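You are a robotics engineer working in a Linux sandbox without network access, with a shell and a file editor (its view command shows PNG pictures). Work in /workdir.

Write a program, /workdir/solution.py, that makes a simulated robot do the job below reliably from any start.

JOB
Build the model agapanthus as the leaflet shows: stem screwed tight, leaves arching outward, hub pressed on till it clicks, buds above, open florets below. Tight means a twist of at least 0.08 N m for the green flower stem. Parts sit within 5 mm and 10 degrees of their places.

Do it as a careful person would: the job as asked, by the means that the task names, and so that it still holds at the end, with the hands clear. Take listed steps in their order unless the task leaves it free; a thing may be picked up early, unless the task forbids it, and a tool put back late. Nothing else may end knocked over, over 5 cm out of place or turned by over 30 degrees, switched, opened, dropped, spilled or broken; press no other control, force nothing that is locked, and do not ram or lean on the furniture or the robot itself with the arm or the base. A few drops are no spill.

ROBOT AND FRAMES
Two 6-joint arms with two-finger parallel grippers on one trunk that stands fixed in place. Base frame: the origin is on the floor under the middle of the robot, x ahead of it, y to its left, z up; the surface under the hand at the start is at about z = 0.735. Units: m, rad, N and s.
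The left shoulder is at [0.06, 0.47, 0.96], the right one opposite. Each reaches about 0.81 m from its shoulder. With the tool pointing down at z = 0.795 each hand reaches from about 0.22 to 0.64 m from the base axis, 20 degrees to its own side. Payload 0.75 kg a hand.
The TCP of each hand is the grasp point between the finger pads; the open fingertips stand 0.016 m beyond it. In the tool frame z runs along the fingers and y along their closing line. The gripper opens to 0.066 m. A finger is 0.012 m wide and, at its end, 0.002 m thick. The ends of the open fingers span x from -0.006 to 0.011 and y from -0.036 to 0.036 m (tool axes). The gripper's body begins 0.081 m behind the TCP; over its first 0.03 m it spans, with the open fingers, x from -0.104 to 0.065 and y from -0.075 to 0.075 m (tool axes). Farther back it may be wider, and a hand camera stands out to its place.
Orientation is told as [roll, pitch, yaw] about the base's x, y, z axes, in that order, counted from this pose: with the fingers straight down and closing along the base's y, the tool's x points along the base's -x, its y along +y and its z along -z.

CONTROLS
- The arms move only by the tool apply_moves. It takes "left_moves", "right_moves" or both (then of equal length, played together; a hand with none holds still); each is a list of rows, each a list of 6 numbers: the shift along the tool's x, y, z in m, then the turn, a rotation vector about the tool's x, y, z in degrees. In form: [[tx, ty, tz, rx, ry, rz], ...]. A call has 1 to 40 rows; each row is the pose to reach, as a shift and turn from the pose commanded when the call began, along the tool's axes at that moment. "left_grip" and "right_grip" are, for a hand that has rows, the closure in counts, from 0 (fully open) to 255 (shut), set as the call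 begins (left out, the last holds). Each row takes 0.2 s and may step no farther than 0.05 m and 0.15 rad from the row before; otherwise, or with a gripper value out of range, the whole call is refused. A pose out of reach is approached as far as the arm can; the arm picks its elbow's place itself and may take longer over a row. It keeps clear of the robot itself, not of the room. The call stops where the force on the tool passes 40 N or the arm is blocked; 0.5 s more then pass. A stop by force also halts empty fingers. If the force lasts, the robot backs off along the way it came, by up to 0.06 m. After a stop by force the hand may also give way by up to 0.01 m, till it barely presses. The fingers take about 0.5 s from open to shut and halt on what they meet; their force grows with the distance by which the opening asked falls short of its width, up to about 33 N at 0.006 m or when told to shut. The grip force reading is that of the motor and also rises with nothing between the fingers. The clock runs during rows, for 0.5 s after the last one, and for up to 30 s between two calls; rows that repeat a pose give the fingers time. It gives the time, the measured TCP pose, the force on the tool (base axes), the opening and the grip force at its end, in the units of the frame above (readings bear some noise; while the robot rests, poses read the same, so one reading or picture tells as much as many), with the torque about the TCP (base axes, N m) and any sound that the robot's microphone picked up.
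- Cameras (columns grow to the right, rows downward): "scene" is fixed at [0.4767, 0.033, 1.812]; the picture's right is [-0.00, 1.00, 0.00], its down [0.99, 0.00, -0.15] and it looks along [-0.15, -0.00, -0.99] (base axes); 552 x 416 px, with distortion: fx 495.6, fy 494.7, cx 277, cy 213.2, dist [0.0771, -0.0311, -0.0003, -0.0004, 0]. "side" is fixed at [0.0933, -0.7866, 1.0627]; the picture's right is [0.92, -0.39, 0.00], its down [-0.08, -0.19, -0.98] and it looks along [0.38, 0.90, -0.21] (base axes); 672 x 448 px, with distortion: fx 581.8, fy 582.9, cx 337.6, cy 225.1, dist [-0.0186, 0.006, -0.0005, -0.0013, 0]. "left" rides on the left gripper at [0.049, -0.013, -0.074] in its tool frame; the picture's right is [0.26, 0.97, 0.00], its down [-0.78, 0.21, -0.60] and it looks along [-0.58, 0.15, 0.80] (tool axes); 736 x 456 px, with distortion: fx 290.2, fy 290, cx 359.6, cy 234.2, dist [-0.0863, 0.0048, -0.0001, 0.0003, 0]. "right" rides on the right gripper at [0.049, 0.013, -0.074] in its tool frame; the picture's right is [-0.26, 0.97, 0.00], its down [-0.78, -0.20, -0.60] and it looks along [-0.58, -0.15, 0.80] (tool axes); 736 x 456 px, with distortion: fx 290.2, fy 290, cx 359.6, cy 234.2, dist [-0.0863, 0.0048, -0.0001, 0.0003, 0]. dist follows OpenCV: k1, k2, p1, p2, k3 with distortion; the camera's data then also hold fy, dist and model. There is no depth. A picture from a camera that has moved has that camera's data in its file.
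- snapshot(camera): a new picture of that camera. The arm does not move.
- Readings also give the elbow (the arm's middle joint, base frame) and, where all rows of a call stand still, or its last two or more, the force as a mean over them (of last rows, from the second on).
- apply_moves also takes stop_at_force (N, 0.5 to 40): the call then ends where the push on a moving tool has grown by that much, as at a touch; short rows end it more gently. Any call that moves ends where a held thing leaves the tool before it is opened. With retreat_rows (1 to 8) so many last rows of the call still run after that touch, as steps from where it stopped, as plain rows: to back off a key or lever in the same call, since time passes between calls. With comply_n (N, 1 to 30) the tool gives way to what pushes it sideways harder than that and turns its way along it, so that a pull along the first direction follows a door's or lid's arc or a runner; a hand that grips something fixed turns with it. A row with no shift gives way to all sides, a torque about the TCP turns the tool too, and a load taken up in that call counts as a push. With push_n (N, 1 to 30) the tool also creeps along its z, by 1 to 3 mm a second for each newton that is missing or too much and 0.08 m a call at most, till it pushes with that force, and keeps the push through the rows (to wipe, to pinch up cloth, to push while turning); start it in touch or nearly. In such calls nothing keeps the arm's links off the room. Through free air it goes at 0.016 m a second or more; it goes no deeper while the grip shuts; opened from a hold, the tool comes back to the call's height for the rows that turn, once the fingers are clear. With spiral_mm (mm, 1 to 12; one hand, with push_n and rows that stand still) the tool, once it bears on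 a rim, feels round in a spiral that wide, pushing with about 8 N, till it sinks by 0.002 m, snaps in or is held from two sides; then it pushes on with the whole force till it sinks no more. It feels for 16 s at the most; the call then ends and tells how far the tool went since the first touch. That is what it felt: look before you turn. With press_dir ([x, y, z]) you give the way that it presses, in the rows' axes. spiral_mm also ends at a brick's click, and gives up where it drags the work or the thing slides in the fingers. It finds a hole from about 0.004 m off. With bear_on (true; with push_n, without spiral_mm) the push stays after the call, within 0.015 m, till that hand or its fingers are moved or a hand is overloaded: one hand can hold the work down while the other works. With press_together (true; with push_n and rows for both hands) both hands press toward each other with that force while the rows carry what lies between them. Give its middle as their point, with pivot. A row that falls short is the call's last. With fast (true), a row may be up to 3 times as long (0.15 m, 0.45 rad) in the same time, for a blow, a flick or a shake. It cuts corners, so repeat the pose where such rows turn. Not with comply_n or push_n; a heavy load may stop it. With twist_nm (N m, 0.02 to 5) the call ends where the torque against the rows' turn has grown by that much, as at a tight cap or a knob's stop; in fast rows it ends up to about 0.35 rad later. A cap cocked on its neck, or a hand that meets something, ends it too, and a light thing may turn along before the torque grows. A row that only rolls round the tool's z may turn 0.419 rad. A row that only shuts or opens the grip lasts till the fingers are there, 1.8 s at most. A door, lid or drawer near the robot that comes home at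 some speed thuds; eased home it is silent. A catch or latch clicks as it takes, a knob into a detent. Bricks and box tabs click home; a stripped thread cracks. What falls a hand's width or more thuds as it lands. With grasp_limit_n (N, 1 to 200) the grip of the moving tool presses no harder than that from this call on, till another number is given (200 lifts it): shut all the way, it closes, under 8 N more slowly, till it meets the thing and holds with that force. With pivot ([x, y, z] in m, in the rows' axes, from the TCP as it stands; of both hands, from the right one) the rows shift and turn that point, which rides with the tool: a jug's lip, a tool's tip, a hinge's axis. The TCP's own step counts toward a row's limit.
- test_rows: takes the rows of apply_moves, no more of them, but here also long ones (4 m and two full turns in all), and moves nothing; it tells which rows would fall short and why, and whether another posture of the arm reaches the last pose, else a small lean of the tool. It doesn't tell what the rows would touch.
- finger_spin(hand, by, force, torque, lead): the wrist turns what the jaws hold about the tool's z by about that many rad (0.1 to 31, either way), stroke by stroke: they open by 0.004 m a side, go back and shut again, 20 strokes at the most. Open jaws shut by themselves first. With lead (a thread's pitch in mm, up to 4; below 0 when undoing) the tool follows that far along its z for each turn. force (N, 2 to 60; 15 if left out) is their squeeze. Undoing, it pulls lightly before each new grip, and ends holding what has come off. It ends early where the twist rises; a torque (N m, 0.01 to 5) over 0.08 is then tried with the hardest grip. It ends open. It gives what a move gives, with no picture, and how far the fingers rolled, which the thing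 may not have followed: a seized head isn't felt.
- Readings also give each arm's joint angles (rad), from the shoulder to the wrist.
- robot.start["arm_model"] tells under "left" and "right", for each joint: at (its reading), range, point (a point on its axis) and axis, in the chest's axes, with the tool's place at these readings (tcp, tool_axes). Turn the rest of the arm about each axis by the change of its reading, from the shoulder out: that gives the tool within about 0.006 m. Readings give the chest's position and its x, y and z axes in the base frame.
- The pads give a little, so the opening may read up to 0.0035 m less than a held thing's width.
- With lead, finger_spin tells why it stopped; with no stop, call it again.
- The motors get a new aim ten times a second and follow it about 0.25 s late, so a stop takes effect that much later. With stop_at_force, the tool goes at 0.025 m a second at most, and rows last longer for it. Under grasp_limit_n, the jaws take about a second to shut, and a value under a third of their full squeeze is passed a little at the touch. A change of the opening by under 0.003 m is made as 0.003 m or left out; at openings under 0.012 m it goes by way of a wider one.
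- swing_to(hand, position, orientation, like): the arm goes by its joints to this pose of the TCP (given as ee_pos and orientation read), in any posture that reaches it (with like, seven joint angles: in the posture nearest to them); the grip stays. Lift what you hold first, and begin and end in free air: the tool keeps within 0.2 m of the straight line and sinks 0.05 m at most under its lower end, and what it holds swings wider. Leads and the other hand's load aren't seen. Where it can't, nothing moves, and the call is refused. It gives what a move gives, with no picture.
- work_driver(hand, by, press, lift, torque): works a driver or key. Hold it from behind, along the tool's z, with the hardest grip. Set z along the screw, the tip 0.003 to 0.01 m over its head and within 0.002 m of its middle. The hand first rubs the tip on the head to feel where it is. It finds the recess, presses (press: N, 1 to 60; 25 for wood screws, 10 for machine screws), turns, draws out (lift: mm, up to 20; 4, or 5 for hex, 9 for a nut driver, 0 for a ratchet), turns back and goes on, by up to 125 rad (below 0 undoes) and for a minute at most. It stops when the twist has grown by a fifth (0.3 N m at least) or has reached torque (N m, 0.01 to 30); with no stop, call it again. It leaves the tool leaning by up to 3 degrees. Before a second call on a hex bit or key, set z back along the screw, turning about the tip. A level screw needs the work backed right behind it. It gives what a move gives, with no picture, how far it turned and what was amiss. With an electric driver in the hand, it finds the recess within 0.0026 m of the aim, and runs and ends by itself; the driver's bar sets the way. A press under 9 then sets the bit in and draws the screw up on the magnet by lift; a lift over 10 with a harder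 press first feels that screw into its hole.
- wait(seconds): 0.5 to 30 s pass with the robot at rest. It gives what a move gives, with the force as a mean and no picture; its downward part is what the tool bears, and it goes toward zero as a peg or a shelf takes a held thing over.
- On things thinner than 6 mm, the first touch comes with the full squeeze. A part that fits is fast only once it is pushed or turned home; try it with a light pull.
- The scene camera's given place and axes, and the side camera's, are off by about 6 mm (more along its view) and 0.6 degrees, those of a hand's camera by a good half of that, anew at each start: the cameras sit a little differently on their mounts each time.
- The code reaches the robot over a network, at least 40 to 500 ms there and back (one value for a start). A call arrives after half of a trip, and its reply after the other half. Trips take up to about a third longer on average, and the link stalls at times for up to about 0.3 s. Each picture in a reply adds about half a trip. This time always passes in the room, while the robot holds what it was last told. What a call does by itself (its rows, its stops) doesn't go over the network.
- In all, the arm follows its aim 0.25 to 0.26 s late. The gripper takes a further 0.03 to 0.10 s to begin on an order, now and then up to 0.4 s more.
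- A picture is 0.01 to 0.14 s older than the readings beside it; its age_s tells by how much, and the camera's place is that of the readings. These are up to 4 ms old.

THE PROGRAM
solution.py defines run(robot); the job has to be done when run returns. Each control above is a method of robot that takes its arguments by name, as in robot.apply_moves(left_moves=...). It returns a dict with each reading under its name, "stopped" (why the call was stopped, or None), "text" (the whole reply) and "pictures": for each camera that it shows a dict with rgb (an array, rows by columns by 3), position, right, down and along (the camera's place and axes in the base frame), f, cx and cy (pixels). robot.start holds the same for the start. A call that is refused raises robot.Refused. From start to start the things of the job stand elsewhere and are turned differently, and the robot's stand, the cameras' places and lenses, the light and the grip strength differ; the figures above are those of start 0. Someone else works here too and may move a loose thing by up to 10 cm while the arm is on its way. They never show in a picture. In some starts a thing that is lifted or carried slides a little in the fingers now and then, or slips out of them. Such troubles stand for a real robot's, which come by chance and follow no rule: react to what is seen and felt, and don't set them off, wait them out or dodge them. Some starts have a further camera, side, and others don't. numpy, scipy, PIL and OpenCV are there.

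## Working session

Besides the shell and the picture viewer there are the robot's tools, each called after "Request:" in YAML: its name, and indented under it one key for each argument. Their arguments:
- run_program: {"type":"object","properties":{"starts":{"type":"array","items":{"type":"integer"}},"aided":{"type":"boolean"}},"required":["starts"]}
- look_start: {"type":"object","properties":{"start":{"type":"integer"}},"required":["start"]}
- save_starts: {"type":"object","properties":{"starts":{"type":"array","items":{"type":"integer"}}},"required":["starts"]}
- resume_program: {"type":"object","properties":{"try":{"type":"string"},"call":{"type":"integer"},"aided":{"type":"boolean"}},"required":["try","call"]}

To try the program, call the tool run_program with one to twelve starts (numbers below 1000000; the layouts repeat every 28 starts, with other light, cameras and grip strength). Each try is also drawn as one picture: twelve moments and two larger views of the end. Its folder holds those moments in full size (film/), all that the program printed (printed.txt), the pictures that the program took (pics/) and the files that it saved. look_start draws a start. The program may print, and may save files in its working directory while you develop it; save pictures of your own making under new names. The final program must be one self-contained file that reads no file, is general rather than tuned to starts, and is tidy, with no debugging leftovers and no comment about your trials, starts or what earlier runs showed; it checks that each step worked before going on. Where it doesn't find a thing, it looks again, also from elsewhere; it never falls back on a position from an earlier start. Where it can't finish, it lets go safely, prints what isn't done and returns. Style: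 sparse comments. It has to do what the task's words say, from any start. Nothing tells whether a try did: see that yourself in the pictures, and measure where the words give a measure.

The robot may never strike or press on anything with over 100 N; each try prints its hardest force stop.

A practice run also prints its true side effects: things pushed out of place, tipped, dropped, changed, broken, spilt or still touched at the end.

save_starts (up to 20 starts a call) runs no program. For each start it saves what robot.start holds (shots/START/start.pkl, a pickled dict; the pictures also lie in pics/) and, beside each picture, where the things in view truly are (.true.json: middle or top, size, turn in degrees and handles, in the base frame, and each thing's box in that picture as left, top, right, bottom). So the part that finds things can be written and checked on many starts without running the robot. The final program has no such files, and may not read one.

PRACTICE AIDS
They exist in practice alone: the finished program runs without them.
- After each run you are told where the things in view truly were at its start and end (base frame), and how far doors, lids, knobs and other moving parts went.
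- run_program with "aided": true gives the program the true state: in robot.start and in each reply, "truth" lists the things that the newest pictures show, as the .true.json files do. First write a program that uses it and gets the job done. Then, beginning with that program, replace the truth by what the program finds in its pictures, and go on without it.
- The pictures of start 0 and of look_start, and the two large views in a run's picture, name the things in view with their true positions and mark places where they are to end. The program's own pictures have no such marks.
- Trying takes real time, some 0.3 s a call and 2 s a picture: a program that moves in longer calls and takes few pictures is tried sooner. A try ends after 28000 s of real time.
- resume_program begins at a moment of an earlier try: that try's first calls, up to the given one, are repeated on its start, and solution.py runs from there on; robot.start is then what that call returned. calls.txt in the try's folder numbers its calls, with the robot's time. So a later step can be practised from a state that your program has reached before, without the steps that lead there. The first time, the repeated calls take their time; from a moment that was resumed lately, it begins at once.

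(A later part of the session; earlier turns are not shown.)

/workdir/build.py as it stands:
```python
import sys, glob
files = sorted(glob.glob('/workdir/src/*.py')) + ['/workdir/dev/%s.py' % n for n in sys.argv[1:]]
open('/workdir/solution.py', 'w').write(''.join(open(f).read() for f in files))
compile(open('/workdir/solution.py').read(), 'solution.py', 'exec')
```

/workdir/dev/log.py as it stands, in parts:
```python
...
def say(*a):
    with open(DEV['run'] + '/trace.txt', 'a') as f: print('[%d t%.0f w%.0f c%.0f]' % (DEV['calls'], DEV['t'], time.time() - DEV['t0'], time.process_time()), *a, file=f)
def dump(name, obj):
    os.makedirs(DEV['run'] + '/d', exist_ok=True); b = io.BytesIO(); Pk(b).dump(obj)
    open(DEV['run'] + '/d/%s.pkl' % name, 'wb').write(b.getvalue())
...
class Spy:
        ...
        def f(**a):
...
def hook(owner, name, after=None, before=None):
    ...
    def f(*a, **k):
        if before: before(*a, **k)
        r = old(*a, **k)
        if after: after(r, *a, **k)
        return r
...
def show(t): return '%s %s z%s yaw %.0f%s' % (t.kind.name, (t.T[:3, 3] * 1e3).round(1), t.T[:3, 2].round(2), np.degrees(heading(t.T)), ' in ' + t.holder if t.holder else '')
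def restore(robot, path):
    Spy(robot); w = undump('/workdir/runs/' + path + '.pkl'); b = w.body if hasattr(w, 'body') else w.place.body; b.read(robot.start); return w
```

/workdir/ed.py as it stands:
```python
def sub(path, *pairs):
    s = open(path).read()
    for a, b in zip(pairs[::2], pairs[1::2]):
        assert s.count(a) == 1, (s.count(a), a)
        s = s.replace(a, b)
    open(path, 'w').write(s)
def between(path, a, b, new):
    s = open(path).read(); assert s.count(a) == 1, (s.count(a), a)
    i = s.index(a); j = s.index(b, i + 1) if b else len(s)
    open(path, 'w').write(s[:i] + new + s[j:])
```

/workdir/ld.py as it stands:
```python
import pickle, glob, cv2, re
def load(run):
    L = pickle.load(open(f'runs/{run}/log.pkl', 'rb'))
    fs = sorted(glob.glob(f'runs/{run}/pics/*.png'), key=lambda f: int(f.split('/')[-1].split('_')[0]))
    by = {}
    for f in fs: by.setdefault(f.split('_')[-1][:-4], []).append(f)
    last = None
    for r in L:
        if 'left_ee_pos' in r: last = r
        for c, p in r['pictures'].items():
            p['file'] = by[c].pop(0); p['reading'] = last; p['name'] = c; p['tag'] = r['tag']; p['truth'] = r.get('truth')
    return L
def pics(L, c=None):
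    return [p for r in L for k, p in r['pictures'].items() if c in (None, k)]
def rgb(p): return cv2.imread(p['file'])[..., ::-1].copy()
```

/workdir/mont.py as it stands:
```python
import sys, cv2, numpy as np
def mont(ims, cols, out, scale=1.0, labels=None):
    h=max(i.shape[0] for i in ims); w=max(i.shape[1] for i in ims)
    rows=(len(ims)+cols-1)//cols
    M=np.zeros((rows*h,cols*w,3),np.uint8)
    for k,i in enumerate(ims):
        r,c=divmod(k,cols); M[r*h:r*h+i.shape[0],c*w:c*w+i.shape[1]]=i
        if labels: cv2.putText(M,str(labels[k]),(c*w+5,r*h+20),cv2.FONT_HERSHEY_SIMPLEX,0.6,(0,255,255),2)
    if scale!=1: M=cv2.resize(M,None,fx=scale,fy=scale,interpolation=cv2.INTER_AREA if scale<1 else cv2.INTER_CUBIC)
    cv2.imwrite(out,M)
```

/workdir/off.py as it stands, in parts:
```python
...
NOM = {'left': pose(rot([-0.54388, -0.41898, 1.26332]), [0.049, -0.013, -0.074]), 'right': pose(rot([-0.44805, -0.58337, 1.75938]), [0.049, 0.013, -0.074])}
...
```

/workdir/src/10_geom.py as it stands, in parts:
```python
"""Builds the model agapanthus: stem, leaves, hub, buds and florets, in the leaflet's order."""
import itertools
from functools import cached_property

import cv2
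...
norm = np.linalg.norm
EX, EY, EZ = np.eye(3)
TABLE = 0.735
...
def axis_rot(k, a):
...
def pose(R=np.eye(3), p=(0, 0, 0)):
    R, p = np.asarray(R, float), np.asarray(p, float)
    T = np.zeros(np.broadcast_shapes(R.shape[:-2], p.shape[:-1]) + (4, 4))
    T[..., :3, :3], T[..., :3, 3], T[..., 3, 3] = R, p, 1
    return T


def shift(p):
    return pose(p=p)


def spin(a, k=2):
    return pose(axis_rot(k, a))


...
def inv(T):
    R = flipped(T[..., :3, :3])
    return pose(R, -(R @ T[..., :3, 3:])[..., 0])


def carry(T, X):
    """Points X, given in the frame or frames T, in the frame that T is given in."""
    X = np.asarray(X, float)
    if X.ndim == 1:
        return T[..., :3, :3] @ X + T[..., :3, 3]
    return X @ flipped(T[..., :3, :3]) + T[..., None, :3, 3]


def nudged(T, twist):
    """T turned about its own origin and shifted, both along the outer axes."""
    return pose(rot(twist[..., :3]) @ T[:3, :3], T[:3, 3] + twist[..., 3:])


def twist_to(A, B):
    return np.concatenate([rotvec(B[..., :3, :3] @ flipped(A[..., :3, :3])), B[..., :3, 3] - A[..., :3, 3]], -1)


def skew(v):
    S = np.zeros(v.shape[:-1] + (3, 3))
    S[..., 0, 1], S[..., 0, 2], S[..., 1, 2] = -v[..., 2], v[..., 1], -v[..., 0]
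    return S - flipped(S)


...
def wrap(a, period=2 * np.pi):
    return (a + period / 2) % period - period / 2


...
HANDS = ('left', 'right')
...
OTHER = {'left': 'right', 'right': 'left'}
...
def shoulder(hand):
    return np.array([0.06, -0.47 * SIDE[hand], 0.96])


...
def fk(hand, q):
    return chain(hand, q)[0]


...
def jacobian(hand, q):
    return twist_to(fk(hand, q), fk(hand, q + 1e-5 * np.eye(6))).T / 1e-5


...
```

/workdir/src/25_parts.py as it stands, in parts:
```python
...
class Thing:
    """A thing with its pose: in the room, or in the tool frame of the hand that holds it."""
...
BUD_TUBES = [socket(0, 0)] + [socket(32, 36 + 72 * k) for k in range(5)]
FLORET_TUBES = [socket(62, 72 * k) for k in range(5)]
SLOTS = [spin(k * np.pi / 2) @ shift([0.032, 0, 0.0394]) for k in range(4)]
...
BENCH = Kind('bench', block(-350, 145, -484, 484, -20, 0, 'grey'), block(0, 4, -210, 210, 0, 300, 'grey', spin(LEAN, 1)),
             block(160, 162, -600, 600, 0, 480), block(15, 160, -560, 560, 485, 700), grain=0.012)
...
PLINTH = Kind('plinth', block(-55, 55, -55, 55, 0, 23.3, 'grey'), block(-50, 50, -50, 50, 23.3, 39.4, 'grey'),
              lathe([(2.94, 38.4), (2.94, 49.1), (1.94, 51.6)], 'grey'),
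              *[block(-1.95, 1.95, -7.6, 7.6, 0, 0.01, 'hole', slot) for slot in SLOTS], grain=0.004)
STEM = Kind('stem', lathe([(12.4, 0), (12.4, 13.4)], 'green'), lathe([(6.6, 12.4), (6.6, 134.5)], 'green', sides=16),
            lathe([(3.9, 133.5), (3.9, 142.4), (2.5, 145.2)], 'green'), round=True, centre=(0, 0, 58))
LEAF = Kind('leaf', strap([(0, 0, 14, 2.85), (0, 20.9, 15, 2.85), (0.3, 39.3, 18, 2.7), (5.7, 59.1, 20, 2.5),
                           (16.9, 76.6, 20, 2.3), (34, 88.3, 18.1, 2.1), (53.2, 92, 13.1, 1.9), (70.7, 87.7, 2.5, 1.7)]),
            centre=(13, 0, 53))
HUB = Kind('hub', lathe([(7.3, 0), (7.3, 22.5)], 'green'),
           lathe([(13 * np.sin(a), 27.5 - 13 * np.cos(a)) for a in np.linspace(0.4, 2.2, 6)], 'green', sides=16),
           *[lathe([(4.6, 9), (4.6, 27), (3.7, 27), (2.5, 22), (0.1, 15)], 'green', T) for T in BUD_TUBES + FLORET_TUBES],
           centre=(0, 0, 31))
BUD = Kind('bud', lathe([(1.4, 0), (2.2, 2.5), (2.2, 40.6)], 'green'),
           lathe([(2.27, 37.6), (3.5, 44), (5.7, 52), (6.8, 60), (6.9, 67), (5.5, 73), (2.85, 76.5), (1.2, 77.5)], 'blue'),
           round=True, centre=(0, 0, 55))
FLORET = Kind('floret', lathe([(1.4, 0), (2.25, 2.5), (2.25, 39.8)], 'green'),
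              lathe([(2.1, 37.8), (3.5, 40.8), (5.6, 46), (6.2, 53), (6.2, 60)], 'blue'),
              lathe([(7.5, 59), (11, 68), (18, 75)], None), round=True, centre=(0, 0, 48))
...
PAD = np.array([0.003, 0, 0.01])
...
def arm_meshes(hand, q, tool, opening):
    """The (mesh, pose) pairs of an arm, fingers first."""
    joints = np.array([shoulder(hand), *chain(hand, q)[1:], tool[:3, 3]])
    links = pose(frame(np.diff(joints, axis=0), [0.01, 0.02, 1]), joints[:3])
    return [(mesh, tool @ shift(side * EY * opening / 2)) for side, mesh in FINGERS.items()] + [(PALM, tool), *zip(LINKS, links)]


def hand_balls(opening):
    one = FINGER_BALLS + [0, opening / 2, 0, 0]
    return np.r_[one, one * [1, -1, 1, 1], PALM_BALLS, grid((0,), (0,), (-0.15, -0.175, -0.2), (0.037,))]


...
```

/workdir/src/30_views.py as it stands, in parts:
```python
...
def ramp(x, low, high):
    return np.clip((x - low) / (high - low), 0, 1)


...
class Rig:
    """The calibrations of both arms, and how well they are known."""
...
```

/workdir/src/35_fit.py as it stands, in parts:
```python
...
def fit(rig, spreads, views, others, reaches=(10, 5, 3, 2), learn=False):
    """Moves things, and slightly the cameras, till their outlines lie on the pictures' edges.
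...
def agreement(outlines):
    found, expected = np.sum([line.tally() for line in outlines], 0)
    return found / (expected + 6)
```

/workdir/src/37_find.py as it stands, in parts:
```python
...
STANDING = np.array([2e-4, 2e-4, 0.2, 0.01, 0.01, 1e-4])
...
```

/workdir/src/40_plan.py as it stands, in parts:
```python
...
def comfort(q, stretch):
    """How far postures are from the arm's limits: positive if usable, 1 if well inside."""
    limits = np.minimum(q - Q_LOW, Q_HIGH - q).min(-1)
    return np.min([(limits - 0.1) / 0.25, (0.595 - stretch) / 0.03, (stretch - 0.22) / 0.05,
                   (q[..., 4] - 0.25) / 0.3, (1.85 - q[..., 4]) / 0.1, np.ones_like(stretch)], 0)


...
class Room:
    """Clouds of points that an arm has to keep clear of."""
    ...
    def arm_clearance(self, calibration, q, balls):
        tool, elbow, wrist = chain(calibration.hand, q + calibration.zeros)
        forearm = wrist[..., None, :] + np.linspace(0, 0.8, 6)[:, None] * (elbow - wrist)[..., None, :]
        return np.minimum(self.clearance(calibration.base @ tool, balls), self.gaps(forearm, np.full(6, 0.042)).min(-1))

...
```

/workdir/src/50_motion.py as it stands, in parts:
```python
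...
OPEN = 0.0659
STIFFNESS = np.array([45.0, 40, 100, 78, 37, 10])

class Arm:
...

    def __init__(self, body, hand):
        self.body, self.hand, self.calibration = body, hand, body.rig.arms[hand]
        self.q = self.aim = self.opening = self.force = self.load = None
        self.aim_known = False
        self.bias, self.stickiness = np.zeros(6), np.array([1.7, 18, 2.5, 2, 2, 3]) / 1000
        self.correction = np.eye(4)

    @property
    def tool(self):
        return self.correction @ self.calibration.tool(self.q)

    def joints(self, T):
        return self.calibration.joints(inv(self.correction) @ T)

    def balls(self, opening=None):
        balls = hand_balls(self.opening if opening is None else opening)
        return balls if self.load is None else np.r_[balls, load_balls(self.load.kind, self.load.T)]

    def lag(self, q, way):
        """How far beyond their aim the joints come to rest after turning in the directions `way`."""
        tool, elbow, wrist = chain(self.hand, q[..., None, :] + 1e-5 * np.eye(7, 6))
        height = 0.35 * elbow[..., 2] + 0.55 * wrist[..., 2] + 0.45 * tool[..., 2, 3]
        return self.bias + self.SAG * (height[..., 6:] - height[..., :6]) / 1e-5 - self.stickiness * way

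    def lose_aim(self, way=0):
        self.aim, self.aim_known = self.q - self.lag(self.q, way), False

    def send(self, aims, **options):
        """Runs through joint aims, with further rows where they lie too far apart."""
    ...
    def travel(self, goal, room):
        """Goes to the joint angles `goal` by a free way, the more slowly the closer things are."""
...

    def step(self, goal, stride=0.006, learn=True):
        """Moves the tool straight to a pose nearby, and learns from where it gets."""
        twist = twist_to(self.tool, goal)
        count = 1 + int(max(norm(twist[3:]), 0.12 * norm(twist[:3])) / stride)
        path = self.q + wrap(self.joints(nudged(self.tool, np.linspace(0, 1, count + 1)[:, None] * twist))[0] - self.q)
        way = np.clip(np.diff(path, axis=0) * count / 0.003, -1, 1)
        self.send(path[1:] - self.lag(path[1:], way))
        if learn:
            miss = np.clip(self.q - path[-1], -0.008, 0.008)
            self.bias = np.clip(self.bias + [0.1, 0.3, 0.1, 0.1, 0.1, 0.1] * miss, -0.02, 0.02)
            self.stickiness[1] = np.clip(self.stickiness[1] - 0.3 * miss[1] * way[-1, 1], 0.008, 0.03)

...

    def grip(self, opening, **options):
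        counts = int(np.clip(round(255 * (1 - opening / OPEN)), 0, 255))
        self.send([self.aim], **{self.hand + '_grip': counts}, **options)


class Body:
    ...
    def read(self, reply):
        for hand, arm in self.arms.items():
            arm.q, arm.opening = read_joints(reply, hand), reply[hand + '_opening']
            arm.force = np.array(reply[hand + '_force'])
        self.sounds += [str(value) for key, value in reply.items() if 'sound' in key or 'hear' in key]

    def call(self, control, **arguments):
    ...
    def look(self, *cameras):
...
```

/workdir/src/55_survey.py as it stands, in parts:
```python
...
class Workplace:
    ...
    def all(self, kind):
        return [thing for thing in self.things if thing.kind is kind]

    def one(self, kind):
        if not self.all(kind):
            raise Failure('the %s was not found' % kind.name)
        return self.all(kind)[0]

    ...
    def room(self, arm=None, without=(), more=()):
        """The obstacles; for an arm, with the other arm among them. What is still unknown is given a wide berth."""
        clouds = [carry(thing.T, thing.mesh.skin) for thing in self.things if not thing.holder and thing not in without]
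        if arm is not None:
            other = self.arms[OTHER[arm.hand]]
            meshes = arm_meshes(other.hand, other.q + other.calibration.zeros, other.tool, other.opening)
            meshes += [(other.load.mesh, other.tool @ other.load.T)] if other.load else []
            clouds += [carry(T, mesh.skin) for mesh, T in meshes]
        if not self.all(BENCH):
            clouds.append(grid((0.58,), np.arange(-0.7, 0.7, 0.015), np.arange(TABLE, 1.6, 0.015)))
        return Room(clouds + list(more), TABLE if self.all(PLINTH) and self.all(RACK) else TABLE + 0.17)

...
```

View /workdir/v/a.png

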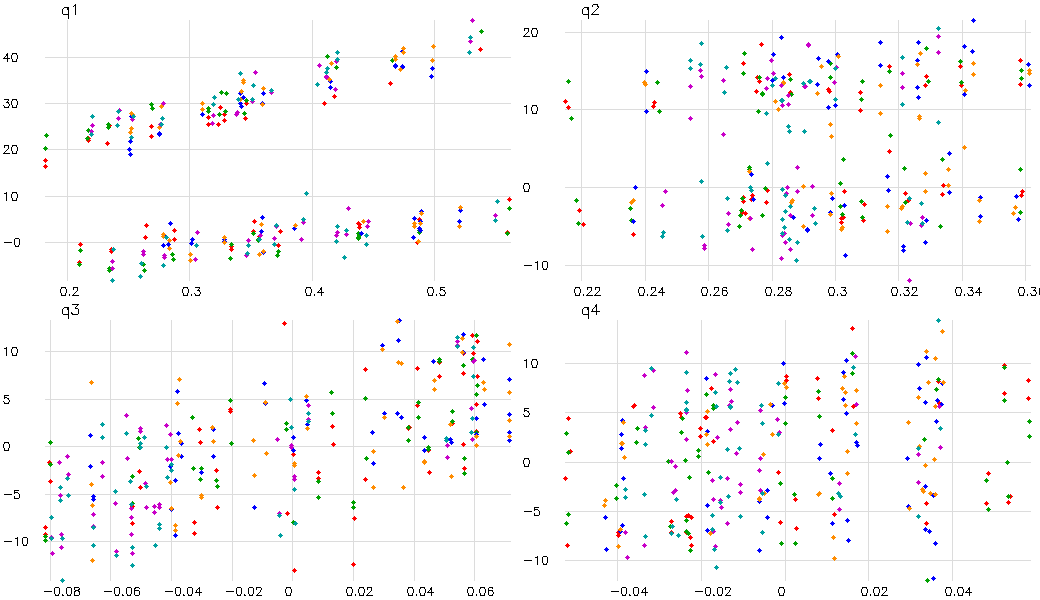

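```bash
cd /workdir
python - <<'E'
from ed import *
sub('src/10_geom.py', 'import itertools\n', 'import itertools\nfrom collections import namedtuple\n')
between('src/50_motion.py', 'STIFFNESS =', '    @property\n    def tool', '''STIFFNESS = np.array([43.0, 265, 227, 78, 37, 10.4])


class Arm:
    """One arm. Its joints sag and stick, so what it is told (its aim) is kept apart from where it is (q)."""
    SAG = np.array([0, 45, 18, 78, 40, 0]) / 1000
    STICKING = np.array([2.5, 8.5, 8, 3, 5, 4.5]) / 1000
    STICKING_UNDER_LOAD = np.array([0, 19, 0, 0, 0, 0]) / 1000
    LEAST_TURN = np.array([0.7, 2, 2, 2, 2, 2]) / 1000

    def __init__(self, body, hand):
        self.body, self.hand, self.calibration = body, hand, body.rig.arms[hand]
        self.q = self.aim = self.opening = self.force = self.torque = self.load = None
        self.aim_known = False
        self.bias, self.correction = np.zeros(6), np.eye(4)

    @property
    def other(self):
        return self.body.arms[OTHER[self.hand]]

''')
between('src/50_motion.py', '        return self.bias + self.SAG', '\n    def lose_aim', '''        load = (height[..., 6:] - height[..., :6]) / 1e-5
        return self.bias + self.SAG * load - (self.STICKING + self.STICKING_UNDER_LOAD * np.abs(load)) * way
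''')
sub('src/50_motion.py', "        self.correction = np.eye(4)\n\n    def step", "        self.bias, self.correction = np.zeros(6), np.eye(4)\n\n    def step",
    "arm.force = np.array(reply[hand + '_force'])", "arm.force, arm.torque = np.array(reply[hand + '_force']), np.array(reply[hand + '_ft_torque'])",
    "    def lag(self, q, way):", '''    def cloud(self, q=None):
        """Points on the arm and its load, as it stands or at the joint angles q."""
        q = self.q if q is None else q
        tool = self.calibration.tool(q)
        meshes = arm_meshes(self.hand, q + self.calibration.zeros, tool, self.opening)
        meshes += [(self.load.mesh, tool @ self.load.T)] if self.load else []
        return np.concatenate([carry(T, mesh.skin) for mesh, T in meshes])

    def lag(self, q, way):''')
between('src/50_motion.py', '    def step(self, goal', '    def grip(self', '''    def drive(self, path, learning):
        self.send(path - self.lag(path, np.clip((path[-1] - self.q) / self.LEAST_TURN, -1, 1)))
        self.bias = np.clip(self.bias + learning * np.clip(self.q - path[-1], -0.006, 0.006), -0.012, 0.012)

    def step(self, goal, stride=0.0025, learning=0.0):
        """Moves the tool straight to a pose nearby."""
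        twist = twist_to(self.tool, goal)
        count = 1 + int(max(norm(twist[3:]), 0.08 * norm(twist[:3])) / stride)
        path = self.joints(nudged(self.tool, np.linspace(0, 1, count + 1)[1:, None] * twist))[0]
        self.drive(self.q + wrap(path - self.q), learning)

    def nudge(self, move, point=PAD, learning=0.3):
        """Shifts a point of the tool by a few millimetres without the shoulder, which sticks the most."""
        J = jacobian(self.hand, self.q + self.calibration.zeros)
        J = np.r_[0.03 * J[:3], J[3:] - skew(self.tool[:3, :3] @ point) @ J[:3]] * [1, 0, 1, 1, 1, 1]
        goal = self.q + np.linalg.pinv(J) @ np.r_[0, 0, 0, move]
        self.drive(np.linspace(self.q, goal, 2 + int(norm(move) / 0.0025))[1:], learning)

    def reach(self, goal, tolerance=0.001, point=PAD, tries=8, stride=0.0025):
        """Brings a point of the tool to where the pose `goal` puts it; returns how far off it stays."""
        for _ in range(tries):
            miss = carry(goal, point) - carry(self.tool, point)
            if norm(miss) > 0.0045 or norm(twist_to(self.tool, goal)[:3]) > 0.04:
                self.step(goal, stride, 0.15)
            elif norm(miss) > tolerance:
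                self.nudge(0.8 * miss, point)
        return norm(carry(goal, point) - carry(self.tool, point))

''')
between('src/55_survey.py', "        if arm is not None:\n            other", "        if not self.all(BENCH)", "        if arm is not None:\n            clouds.append(arm.other.cloud())\n")
E
cat > src/45_grips.py <<'E'


# ------------------------------------------------------------------- grips

Grip = namedtuple('Grip', 'tool width opening dislike')


def pinches(at, width, leans, turns=(0,), dislike=0.0, play=10, within=np.eye(4), pad=PAD):
    """Grips on a point of a part (mm), with the fingers leaning from its axis and turned about it (degrees).

    A positive lean puts the hand's camera on the side of the part's foot.
    """
    point = within @ shift(np.array(at) / 1000)
    return [Grip(point @ spin(np.radians(turn)) @ spin(np.radians(lean), 1) @ spin(np.pi, 0) @ shift(-pad),
                 width / 1000, (width + play) / 1000, dislike + (lean < 0)) for lean in leans for turn in turns]


GRIPS = {
    PLINTH: pinches((0, 0, 48), 5.9, (0, 15, 30, 45), range(0, 360, 15)),
    STEM: pinches((0, 0, 120), 13.2, (0,), pad=0.008 * EZ) + pinches((0, 0, 110), 13.2, (30, 45, 60, 75, 90), dislike=0.5),
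    LEAF: pinches((0, 0, 32), 2.8, (35, 45, 55, 65, 80), (90, 270)) + pinches((2, 0, 46), 18.7, (20, 35, 50), dislike=0.5),
    HUB: pinches((0, 0, 52), 9.2, (0,), range(0, 360, 18), play=5),
    BUD: pinches((0, 0, 32), 4.4, (45, 55, 65, 80, 95)),
    FLORET: pinches((0, 0, 30), 4.5, (55, 65, 80, 95, 110)),
}


class Options:
    """Ways for an arm to visit tool poses: for each grip several, each a short run of poses.

    Their costs are first guessed from the postures alone, and checked against the room only as needed.
    """

    def __init__(self, arm, room, poses, balls, extra=0.0):
        self.arm, self.room, self.poses, self.balls = arm, room, poses, balls
        self.q, stretch = arm.calibration.joints(poses)
        ease = comfort(self.q, stretch).min(-1)
        usable = (ease > 0) & (np.ptp(self.q, axis=2).max(-1) < 0.9)
        self.costs = np.where(usable, (1 - ease) ** 2 + 0.1 * np.abs(self.q[:, :, 0, 3::2]).sum(-1) + extra, np.inf)
        self.checked = ~usable

    def settled(self, grip):
        """Checks the grip's most promising options; true if the cheapest had been checked before."""
        order = np.argsort(self.costs[grip], kind='stable')
        if self.checked[grip, order[0]]:
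            return True
        some = order[~self.checked[grip, order]][:3]
        gaps = self.room.arm_clearance(self.arm.calibration, self.q[grip, some], self.balls(grip)).min(-1)
        self.costs[grip, some] += np.where(gaps > 0, 3 * ramp(gaps, 0.009, 0) ** 2, np.inf)
        self.checked[grip, some] = True
        return False


def cheapest(dislikes, *stages):
    """The cost and number of the grip that suits all stages best, and the option to take at each."""
    while True:
        totals = dislikes + sum(stage.costs.min(1) for stage in stages)
        grip = totals.argmin()
        if np.isinf(totals[grip]) or all([stage.settled(grip) for stage in stages]):
            return totals[grip], grip, *[stage.costs[grip].argmin() for stage in stages]


def visits(parts, tools, ways, backs):
    """Runs of tool poses for each grip and part pose: drawn back along the fingers, at the part, and shifted along `ways`."""
    at = (parts @ tools[:, None])[:, :, None]
    return np.concatenate([at @ shift(-np.outer(backs, EZ)), at, shift(ways) @ at], 2)


def turned(T, kind):
    """All poses that look the same as the poses T."""
    turns = spin(np.radians(np.arange(0, 360, 10 if kind.round else 360)))
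    return (np.reshape(T, (-1, 1, 4, 4)) @ turns).reshape(-1, 4, 4)
E
cat > dev/p2.py <<'E'
def approach(w, arm, thing, grips, up=0.03):
    parts = turned(thing.T, thing.kind)
    o = Options(arm, w.room(without=[thing]), visits(parts, np.array([g.tool for g in grips]), np.outer([0.015, up], EZ), [0.04, 0.02]), lambda k: hand_balls(grips[k].opening))
    cost, k, n = cheapest(np.array([g.dislike for g in grips]), o); say('approach', show(thing), cost, k, n)
    G = inv(thing.T) @ o.poses[k, n, 2]
    arm.grip(grips[k].opening); arm.travel(o.q[k, n, 0], w.room(arm))
    views = w.body.look(arm.hand); say(agreement(fit(w.rig, {thing: STANDING * 0.3}, views, w.things)[thing]), show(thing))
    arm.step(thing.T @ G @ shift(-0.012 * EZ), 0.006, 0.15); say(arm.reach(thing.T @ G @ shift(-0.012 * EZ), 0.0015))
    say(arm.reach(thing.T @ G)); w.body.look(arm.hand)
    return G
def run(robot):
    w = restore(robot, '008_start0/d/survey'); body = w.body; arm = body.arms['left']; p = w.one(PLINTH)
    hook(Arm, 'drive', after=lambda r, s, path, l: say('drive', len(path), (twist_to(fk(s.hand, path[-1]), fk(s.hand, s.q))[3:] * 1e3).round(1), s.force, s.opening))
    G = approach(w, arm, p, GRIPS[PLINTH])
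    arm.grip(0); say('gripped', arm.opening); dump('stud', w)
    T = arm.tool
    for k in range(1, 7): arm.step(shift(0.005 * k * EZ) @ T); r = body.call('wait', seconds=1); say(arm.force, arm.torque)
    body.look('left', 'side')
    arm.step(shift([-0.05, -0.03, 0.03]) @ p.T @ spin(0.7) @ G, 0.006); body.look('left', 'side')
    for z in (0.012, 0.008, 0.004, 0): arm.step(shift([-0.05, -0.03, z]) @ p.T @ spin(0.7) @ G)
    arm.grip(0.016); arm.step(arm.tool @ shift(-0.04 * EZ), 0.006); body.look('left', 'side')
E
python build.py log p2
```

```text
(no output)
```

Request:
resume_program:
  try: "008_start0"
  call: 57
  aided: true

```text
start 0: the program ran to its end; ended at 165 s after 32 calls; force stops 0; side effects: none; picture: runs/013_start0/film.png
truly, at the start (base frame, m): stone plinth middle [0.5, 0.041, 0.761], turned -113.0 degrees; strap leaf middle [0.375, -0.302, 0.786], turned -90.0 degrees; strap leaf middle [0.425, -0.302, 0.786], turned -90.0 degrees; strap leaf middle [0.475, -0.302, 0.786], turned -90.0 degrees; strap leaf middle [0.525, -0.302, 0.786], turned -90.0 degrees; purple bud middle [0.388, 0.398, 0.778], turned -88.0 degrees; purple bud middle [0.389, 0.333, 0.778], turned -88.0 degrees; purple bud middle [0.391, 0.268, 0.778], turned -88.0 degrees; purple bud middle [0.393, 0.203, 0.778], turned -88.0 degrees; purple bud middle [0.458, 0.4, 0.778], turned -88.0 degrees; purple bud middle [0.459, 0.335, 0.778], turned -88.0 degrees; open blue floret middle [0.321, 0.105, 0.745], turned 54.0 degrees; open blue floret middle [0.264, 0.162, 0.739], turned 114.0 degrees; open blue floret middle [0.414, 0.444, 0.745], turned 82.0 degrees; open blue floret middle [0.569, 0.178, 0.745], turned -66.0 degrees; open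 blue floret middle [0.573, 0.242, 0.745], turned 173.0 degrees
truly, at the end (base frame, m): stone plinth middle [0.447, 0.011, 0.761], turned -78.0 degrees; strap leaf middle [0.375, -0.302, 0.786], turned -90.0 degrees; strap leaf middle [0.425, -0.302, 0.786], turned -90.0 degrees; strap leaf middle [0.475, -0.302, 0.786], turned -90.0 degrees; strap leaf middle [0.525, -0.302, 0.786], turned -90.0 degrees; purple bud middle [0.388, 0.398, 0.778], turned -88.0 degrees; purple bud middle [0.389, 0.333, 0.778], turned -88.0 degrees; purple bud middle [0.391, 0.268, 0.778], turned -88.0 degrees; purple bud middle [0.393, 0.203, 0.778], turned -88.0 degrees; purple bud middle [0.458, 0.4, 0.778], turned -88.0 degrees; purple bud middle [0.459, 0.335, 0.778], turned -88.0 degrees; open blue floret middle [0.321, 0.105, 0.745], turned 54.0 degrees; open blue floret middle [0.264, 0.162, 0.739], turned 114.0 degrees; open blue floret middle [0.414, 0.444, 0.745], turned 82.0 degrees; open blue floret middle [0.569, 0.178, 0.745], turned -66.0 degrees; open blue floret middle [0.573, 0.242, 0.745], turned 173.0 degrees
```

```bash
cd /workdir && cat runs/013_start0/trace.txt | cut -c1-200; cat > last.py <<'E'
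import sys, glob, cv2
from mont import mont
fs = sorted(glob.glob('runs/%s*/pics/*.png' % sys.argv[1]), key=lambda f: int(f.split('/')[-1].split('_')[0]))
fs = eval('fs[%s]' % sys.argv[2]) if ':' in sys.argv[2] else [fs[i] for i in eval('[%s]' % sys.argv[2])]
mont([cv2.imread(f) for f in fs], 3 if len(fs) > 4 else 2, 'v/a.png', 0.66 if len(fs) > 4 else 1, [f.split('/')[-1] for f in fs])
E
python last.py 013 -- 2>/dev/null; python last.py 013 -8:
```

```text
[0 t0 w0 c1] approach plinth [502.1  38.6 735.1] z[-0.  0.  1.] yaw 67 0.0460837635199305 53 0
[3 t127 w5 c1] 0.8305084745762712 plinth [501.7  39.9 735.1] z[-0.  0.  1.] yaw 67
[4 t128 w6 c1] drive 5 [0.6 0.1 0.2] [-3.3  3.9  1.6] 0.0159
[4 t128 w6 c1] 0.0006046596216440677
[5 t130 w7 c1] drive 5 [-0.3 -0.1  0.3] [-4.1  4.6  2. ] 0.0159
[5 t130 w7 c1] 0.00041498369797545175
[7 t131 w9 c1] gripped 0.0052
[8 t132 w10 c1] drive 3 [-0.9  1.4 -4.7] [ 4.6 -3.8 -7.7] 0.0052
[9 t134 w12 c1] [ 3.4 -2.8 -7.8] [-0.15 -0.1  -0.03]
[10 t136 w14 c1] drive 5 [-2.3  2.7 -9.8] [ 7.9 -7.5 -7.8] 0.0052
[11 t137 w16 c1] [ 6.1 -6.7 -9. ] [-0.03 -0.05  0.01]
[12 t139 w18 c1] drive 7 [ -4.1   4.5 -14.5] [  2.3  -1.3 -13.3] 0.0052
[13 t141 w19 c1] [  1.7  -1.2 -12.7] [-0.09 -0.06  0.02]
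[14 t143 w22 c1] drive 9 [ -5.4   5.9 -18.9] [  0.6   0.5 -13.9] 0.0052
[15 t145 w24 c1] [  0.6  -1.7 -12.6] [0.   0.08 0.02]
[16 t147 w26 c1] drive 10 [ -6.    4.8 -22.7] [ -1.    0.5 -13.7] 0.0052
[17 t149 w28 c1] [  0.5  -0.7 -14.2] [ 0.   -0.02 -0.02]
[18 t152 w31 c1] drive 12 [ -6.8   8.  -27.7] [  1.3  -0.6 -14.5] 0.0052
[19 t154 w33 c1] [  2.5  -2.4 -14.5] [0.05 0.12 0.  ]
[22 t157 w37 c1] drive 11 [ -6.2   5.8 -17.6] [ -3.5   6.4 -10.5] 0.0052
[25 t158 w41 c1] drive 4 [ -3.8   4.5 -10.5] [-4.8  7.4 -3.6] 0.0052
[26 t160 w42 c1] drive 4 [-2.9  0.8 -5.5] [ -0.5   0.4 -12.2] 0.0052
[27 t161 w43 c1] drive 2 [-2.9  0.7 -2.5] [-4.3  1.4 -3.6] 0.0052
[28 t162 w44 c1] drive 2 [-2.5  0.3  1.3] [-10.4  11.9   5.9] 0.0052
[30 t165 w47 c1] drive 7 [ 0.   0.  -0.5] [ 4.5 -4.8 -1.9] 0.0163
```

View /workdir/v/a.png

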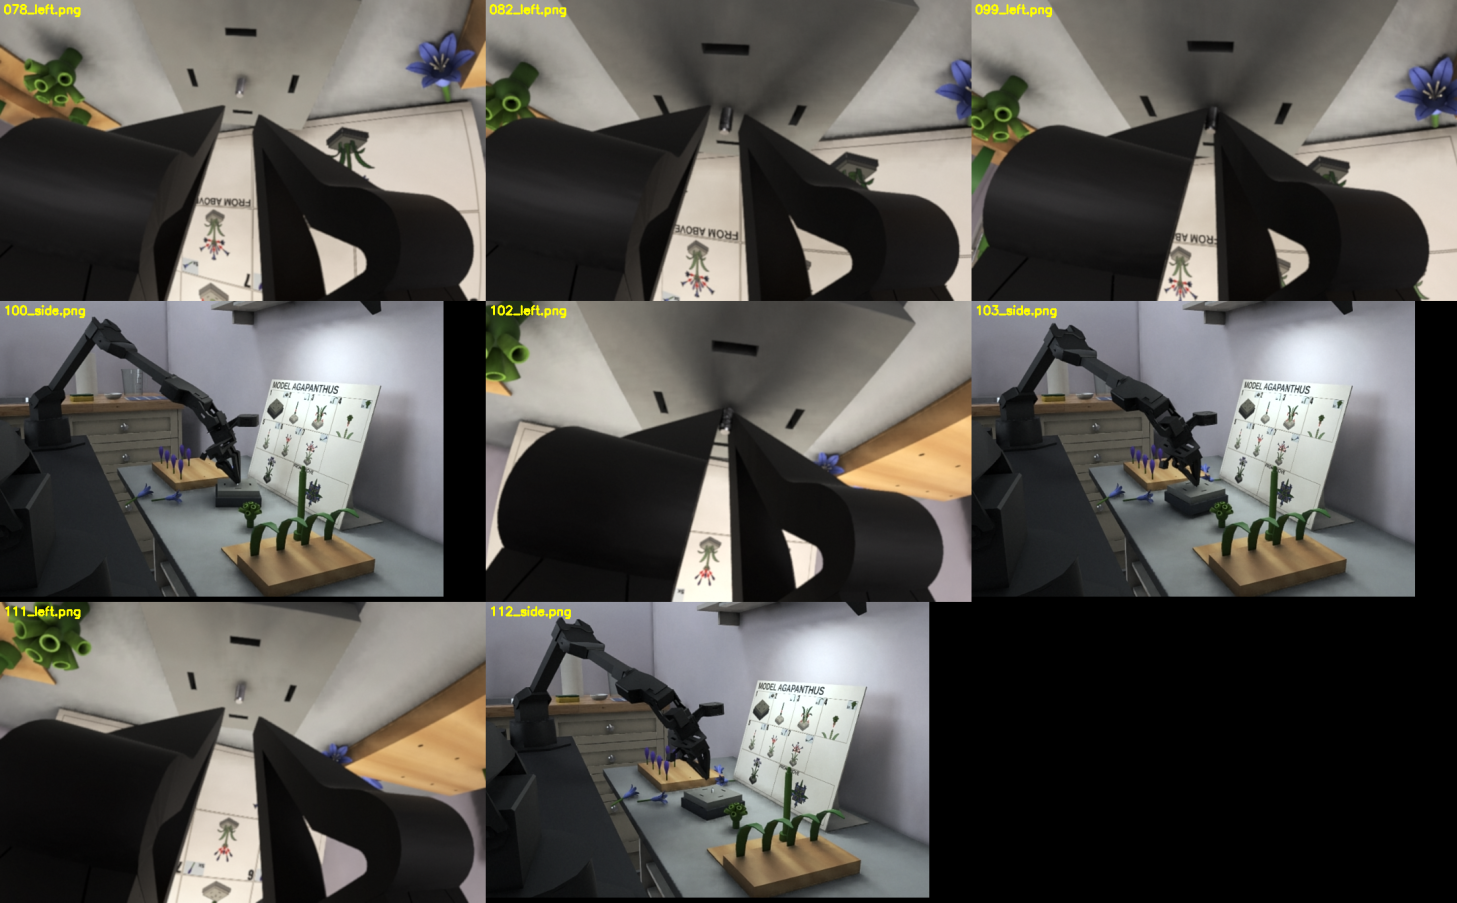

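```bash
cd /workdir
cat > t17.py <<'E'
from off import *
import types
rig=Rig(NOM); arms={h:types.SimpleNamespace(calibration=rig.arms[h]) for h in HANDS}
def cost(h,kind,T,depth,things,grips=None):
    grips=grips or GRIPS[kind]; room=Room([carry(t.T,t.mesh.skin) for t in things])
    o=Options(arms[h],room,visits(turned(T,kind),np.array([g.tool for g in grips]),np.outer([depth/2,depth+.012],T[:3,2]),[.035,.017]),lambda k:hand_balls(grips[k].width+.006))
    c,k,n=cheapest(np.array([g.dislike for g in grips]),o); return '%.1f/%d'%(c,k) if np.isfinite(c) else ' --- '
bg=pinches((0,0,32),4.4,(45,55,65))+pinches((0,0,63),13.8,(0,30,60,85),dislike=1)
for x,y in [(.34,0),(.34,.05),(.34,.1),(.38,0.02),(.38,.06),(.38,.12),(.42,.04),(.42,.08),(.42,.12),(.46,.08),(.46,.12),(.5,.12)]:
    t0=time.process_time()
    P=Thing(PLINTH,pose(axis_rot(2,.3),[x,y,TABLE])); S=Thing(STEM,P.T@shift(.0394*EZ)); H=Thing(HUB,S.T@shift(.1345*EZ))
    th=[Thing(BENCH,shift([.62,.07,TABLE])),P]; out=[cost('left',STEM,S.T,.012,th,GRIPS[STEM][:1]),cost('right',STEM,S.T,.012,th),'|']; th.append(S)
    far=lambda h,Ts,k:sorted(Ts,key=lambda T:-norm(T[:3,3]+.05*T[:3,k]-shoulder(h)))
    for T in far('right',[P.T@s@shift(-.019*EZ) for s in SLOTS],0): out.append(cost('right',LEAF,T,.019,th)); th.append(Thing(LEAF,T))
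    out+=['|',cost('left',HUB,H.T,.011,th),'|']; th.append(H)
    B=[H.T@s@shift(.015*EZ) for s in BUD_TUBES]
    for T in B[:1]+far('left',B[1:],2): out.append(cost('left',BUD,T,.012,th,bg)); th.append(Thing(BUD,T))
    out.append('|')
    for T in far('left',[H.T@s@shift(.015*EZ) for s in FLORET_TUBES],2): out.append(cost('left',FLORET,T,.012,th)); th.append(Thing(FLORET,T))
    print('%.2f %.2f L%.2f'%(x,y,norm((P.T[:3,3]-shoulder('left'))[:2])),*out,'%.0fs'%(time.process_time()-t0))
E
python t17.py
```

```text
0.34 0.00 L0.55 0.1/0 0.1/0 | 0.7/7  ---  0.7/3 0.8/11 |  ---  | 0.1/0 0.2/1 0.2/1 0.2/0 0.3/0 0.4/0 | 3.1/4 0.3/0 0.3/0 0.5/2 0.5/1 1s
0.34 0.05 L0.50 0.0/0 0.5/1 | 0.7/3  ---  0.7/3 0.7/11 | 0.0/6 | 0.2/0 0.2/0 0.2/0 0.3/0 0.3/0 0.4/0 | 2.2/4 0.3/0 0.3/0 0.5/2 0.6/1 1s
0.34 0.10 L0.46 0.0/0 0.5/1 | 2.6/2 1.2/3 0.7/2 0.7/11 | 0.0/6 | 0.2/0 0.2/0 0.2/0 0.3/0 0.3/0 0.4/0 | 2.1/4 0.3/0 0.3/0 0.4/2 1.8/0 1s
0.38 0.02 L0.55 0.3/0 0.5/1 | 0.8/3 0.7/2 0.7/3 0.7/11 |  ---  | 0.1/0 0.2/1 0.2/1 0.3/0 0.3/0 0.4/0 |  ---  0.3/0 0.3/0 0.5/2 0.5/2 1s
0.38 0.06 L0.52 0.0/0 0.5/1 | 1.1/3 0.8/2 0.7/3 0.7/11 | 0.2/6 | 0.2/0 0.2/1 0.2/0 0.3/0 0.3/0 0.4/0 | 2.2/4 0.3/0 0.3/0 0.5/2 0.5/1 1s
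0.38 0.12 L0.47 0.0/0 0.6/2 |  ---   ---  0.8/3 1.0/12 | 0.0/6 | 0.2/0 0.2/0 0.2/0 0.2/0 0.3/0 0.4/0 | 1.5/3 0.3/0 0.3/0 0.5/3 0.9/1 1s
0.42 0.04 L0.56 0.6/0 0.5/1 | 1.6/3 0.8/2 0.7/3 0.7/11 |  ---  | 0.1/0 0.2/2 0.2/1 0.2/0 0.3/0 0.4/0 |  ---  0.2/0 0.3/0 0.5/2 0.5/1 0s
0.42 0.08 L0.53 0.0/0 0.5/1 |  ---  1.5/4 0.7/3 0.7/11 | 0.6/6 | 0.1/0 0.2/1 0.2/0 0.2/0 0.3/0 0.4/0 | 1.6/4 0.2/0 0.3/0 0.5/2 0.5/1 1s
0.42 0.12 L0.50 0.0/0 0.6/2 |  ---   ---  1.1/3 1.2/12 | 0.0/7 | 0.2/0 0.2/1 0.2/0 0.2/0 0.3/0 0.4/0 | 1.0/3 0.2/0 0.3/0 0.5/2 0.5/1 1s
0.46 0.08 L0.56 0.5/0 0.6/2 |  ---   ---  0.8/3 0.9/12 |  ---  | 0.1/0 0.3/2 0.2/1 0.2/0 0.3/0 0.4/0 | 2.3/4 0.2/0 0.3/0 0.5/3 0.5/1 0s
0.46 0.12 L0.53 0.0/0 0.6/2 |  ---   ---  1.6/5 1.6/12 | 0.6/7 | 0.1/0 0.2/2 0.2/0 0.1/0 0.3/0 0.4/0 | 1.2/4 0.2/0 0.3/0 0.5/3 0.5/1 0s
0.50 0.12 L0.56 0.7/0 1.1/3 |  ---   ---   ---   ---  |  ---  | 0.1/0 0.5/2 0.2/0 0.1/0 0.3/0 0.4/0 | 1.6/4 0.3/1 0.3/0 0.5/0 0.5/1 0s
```

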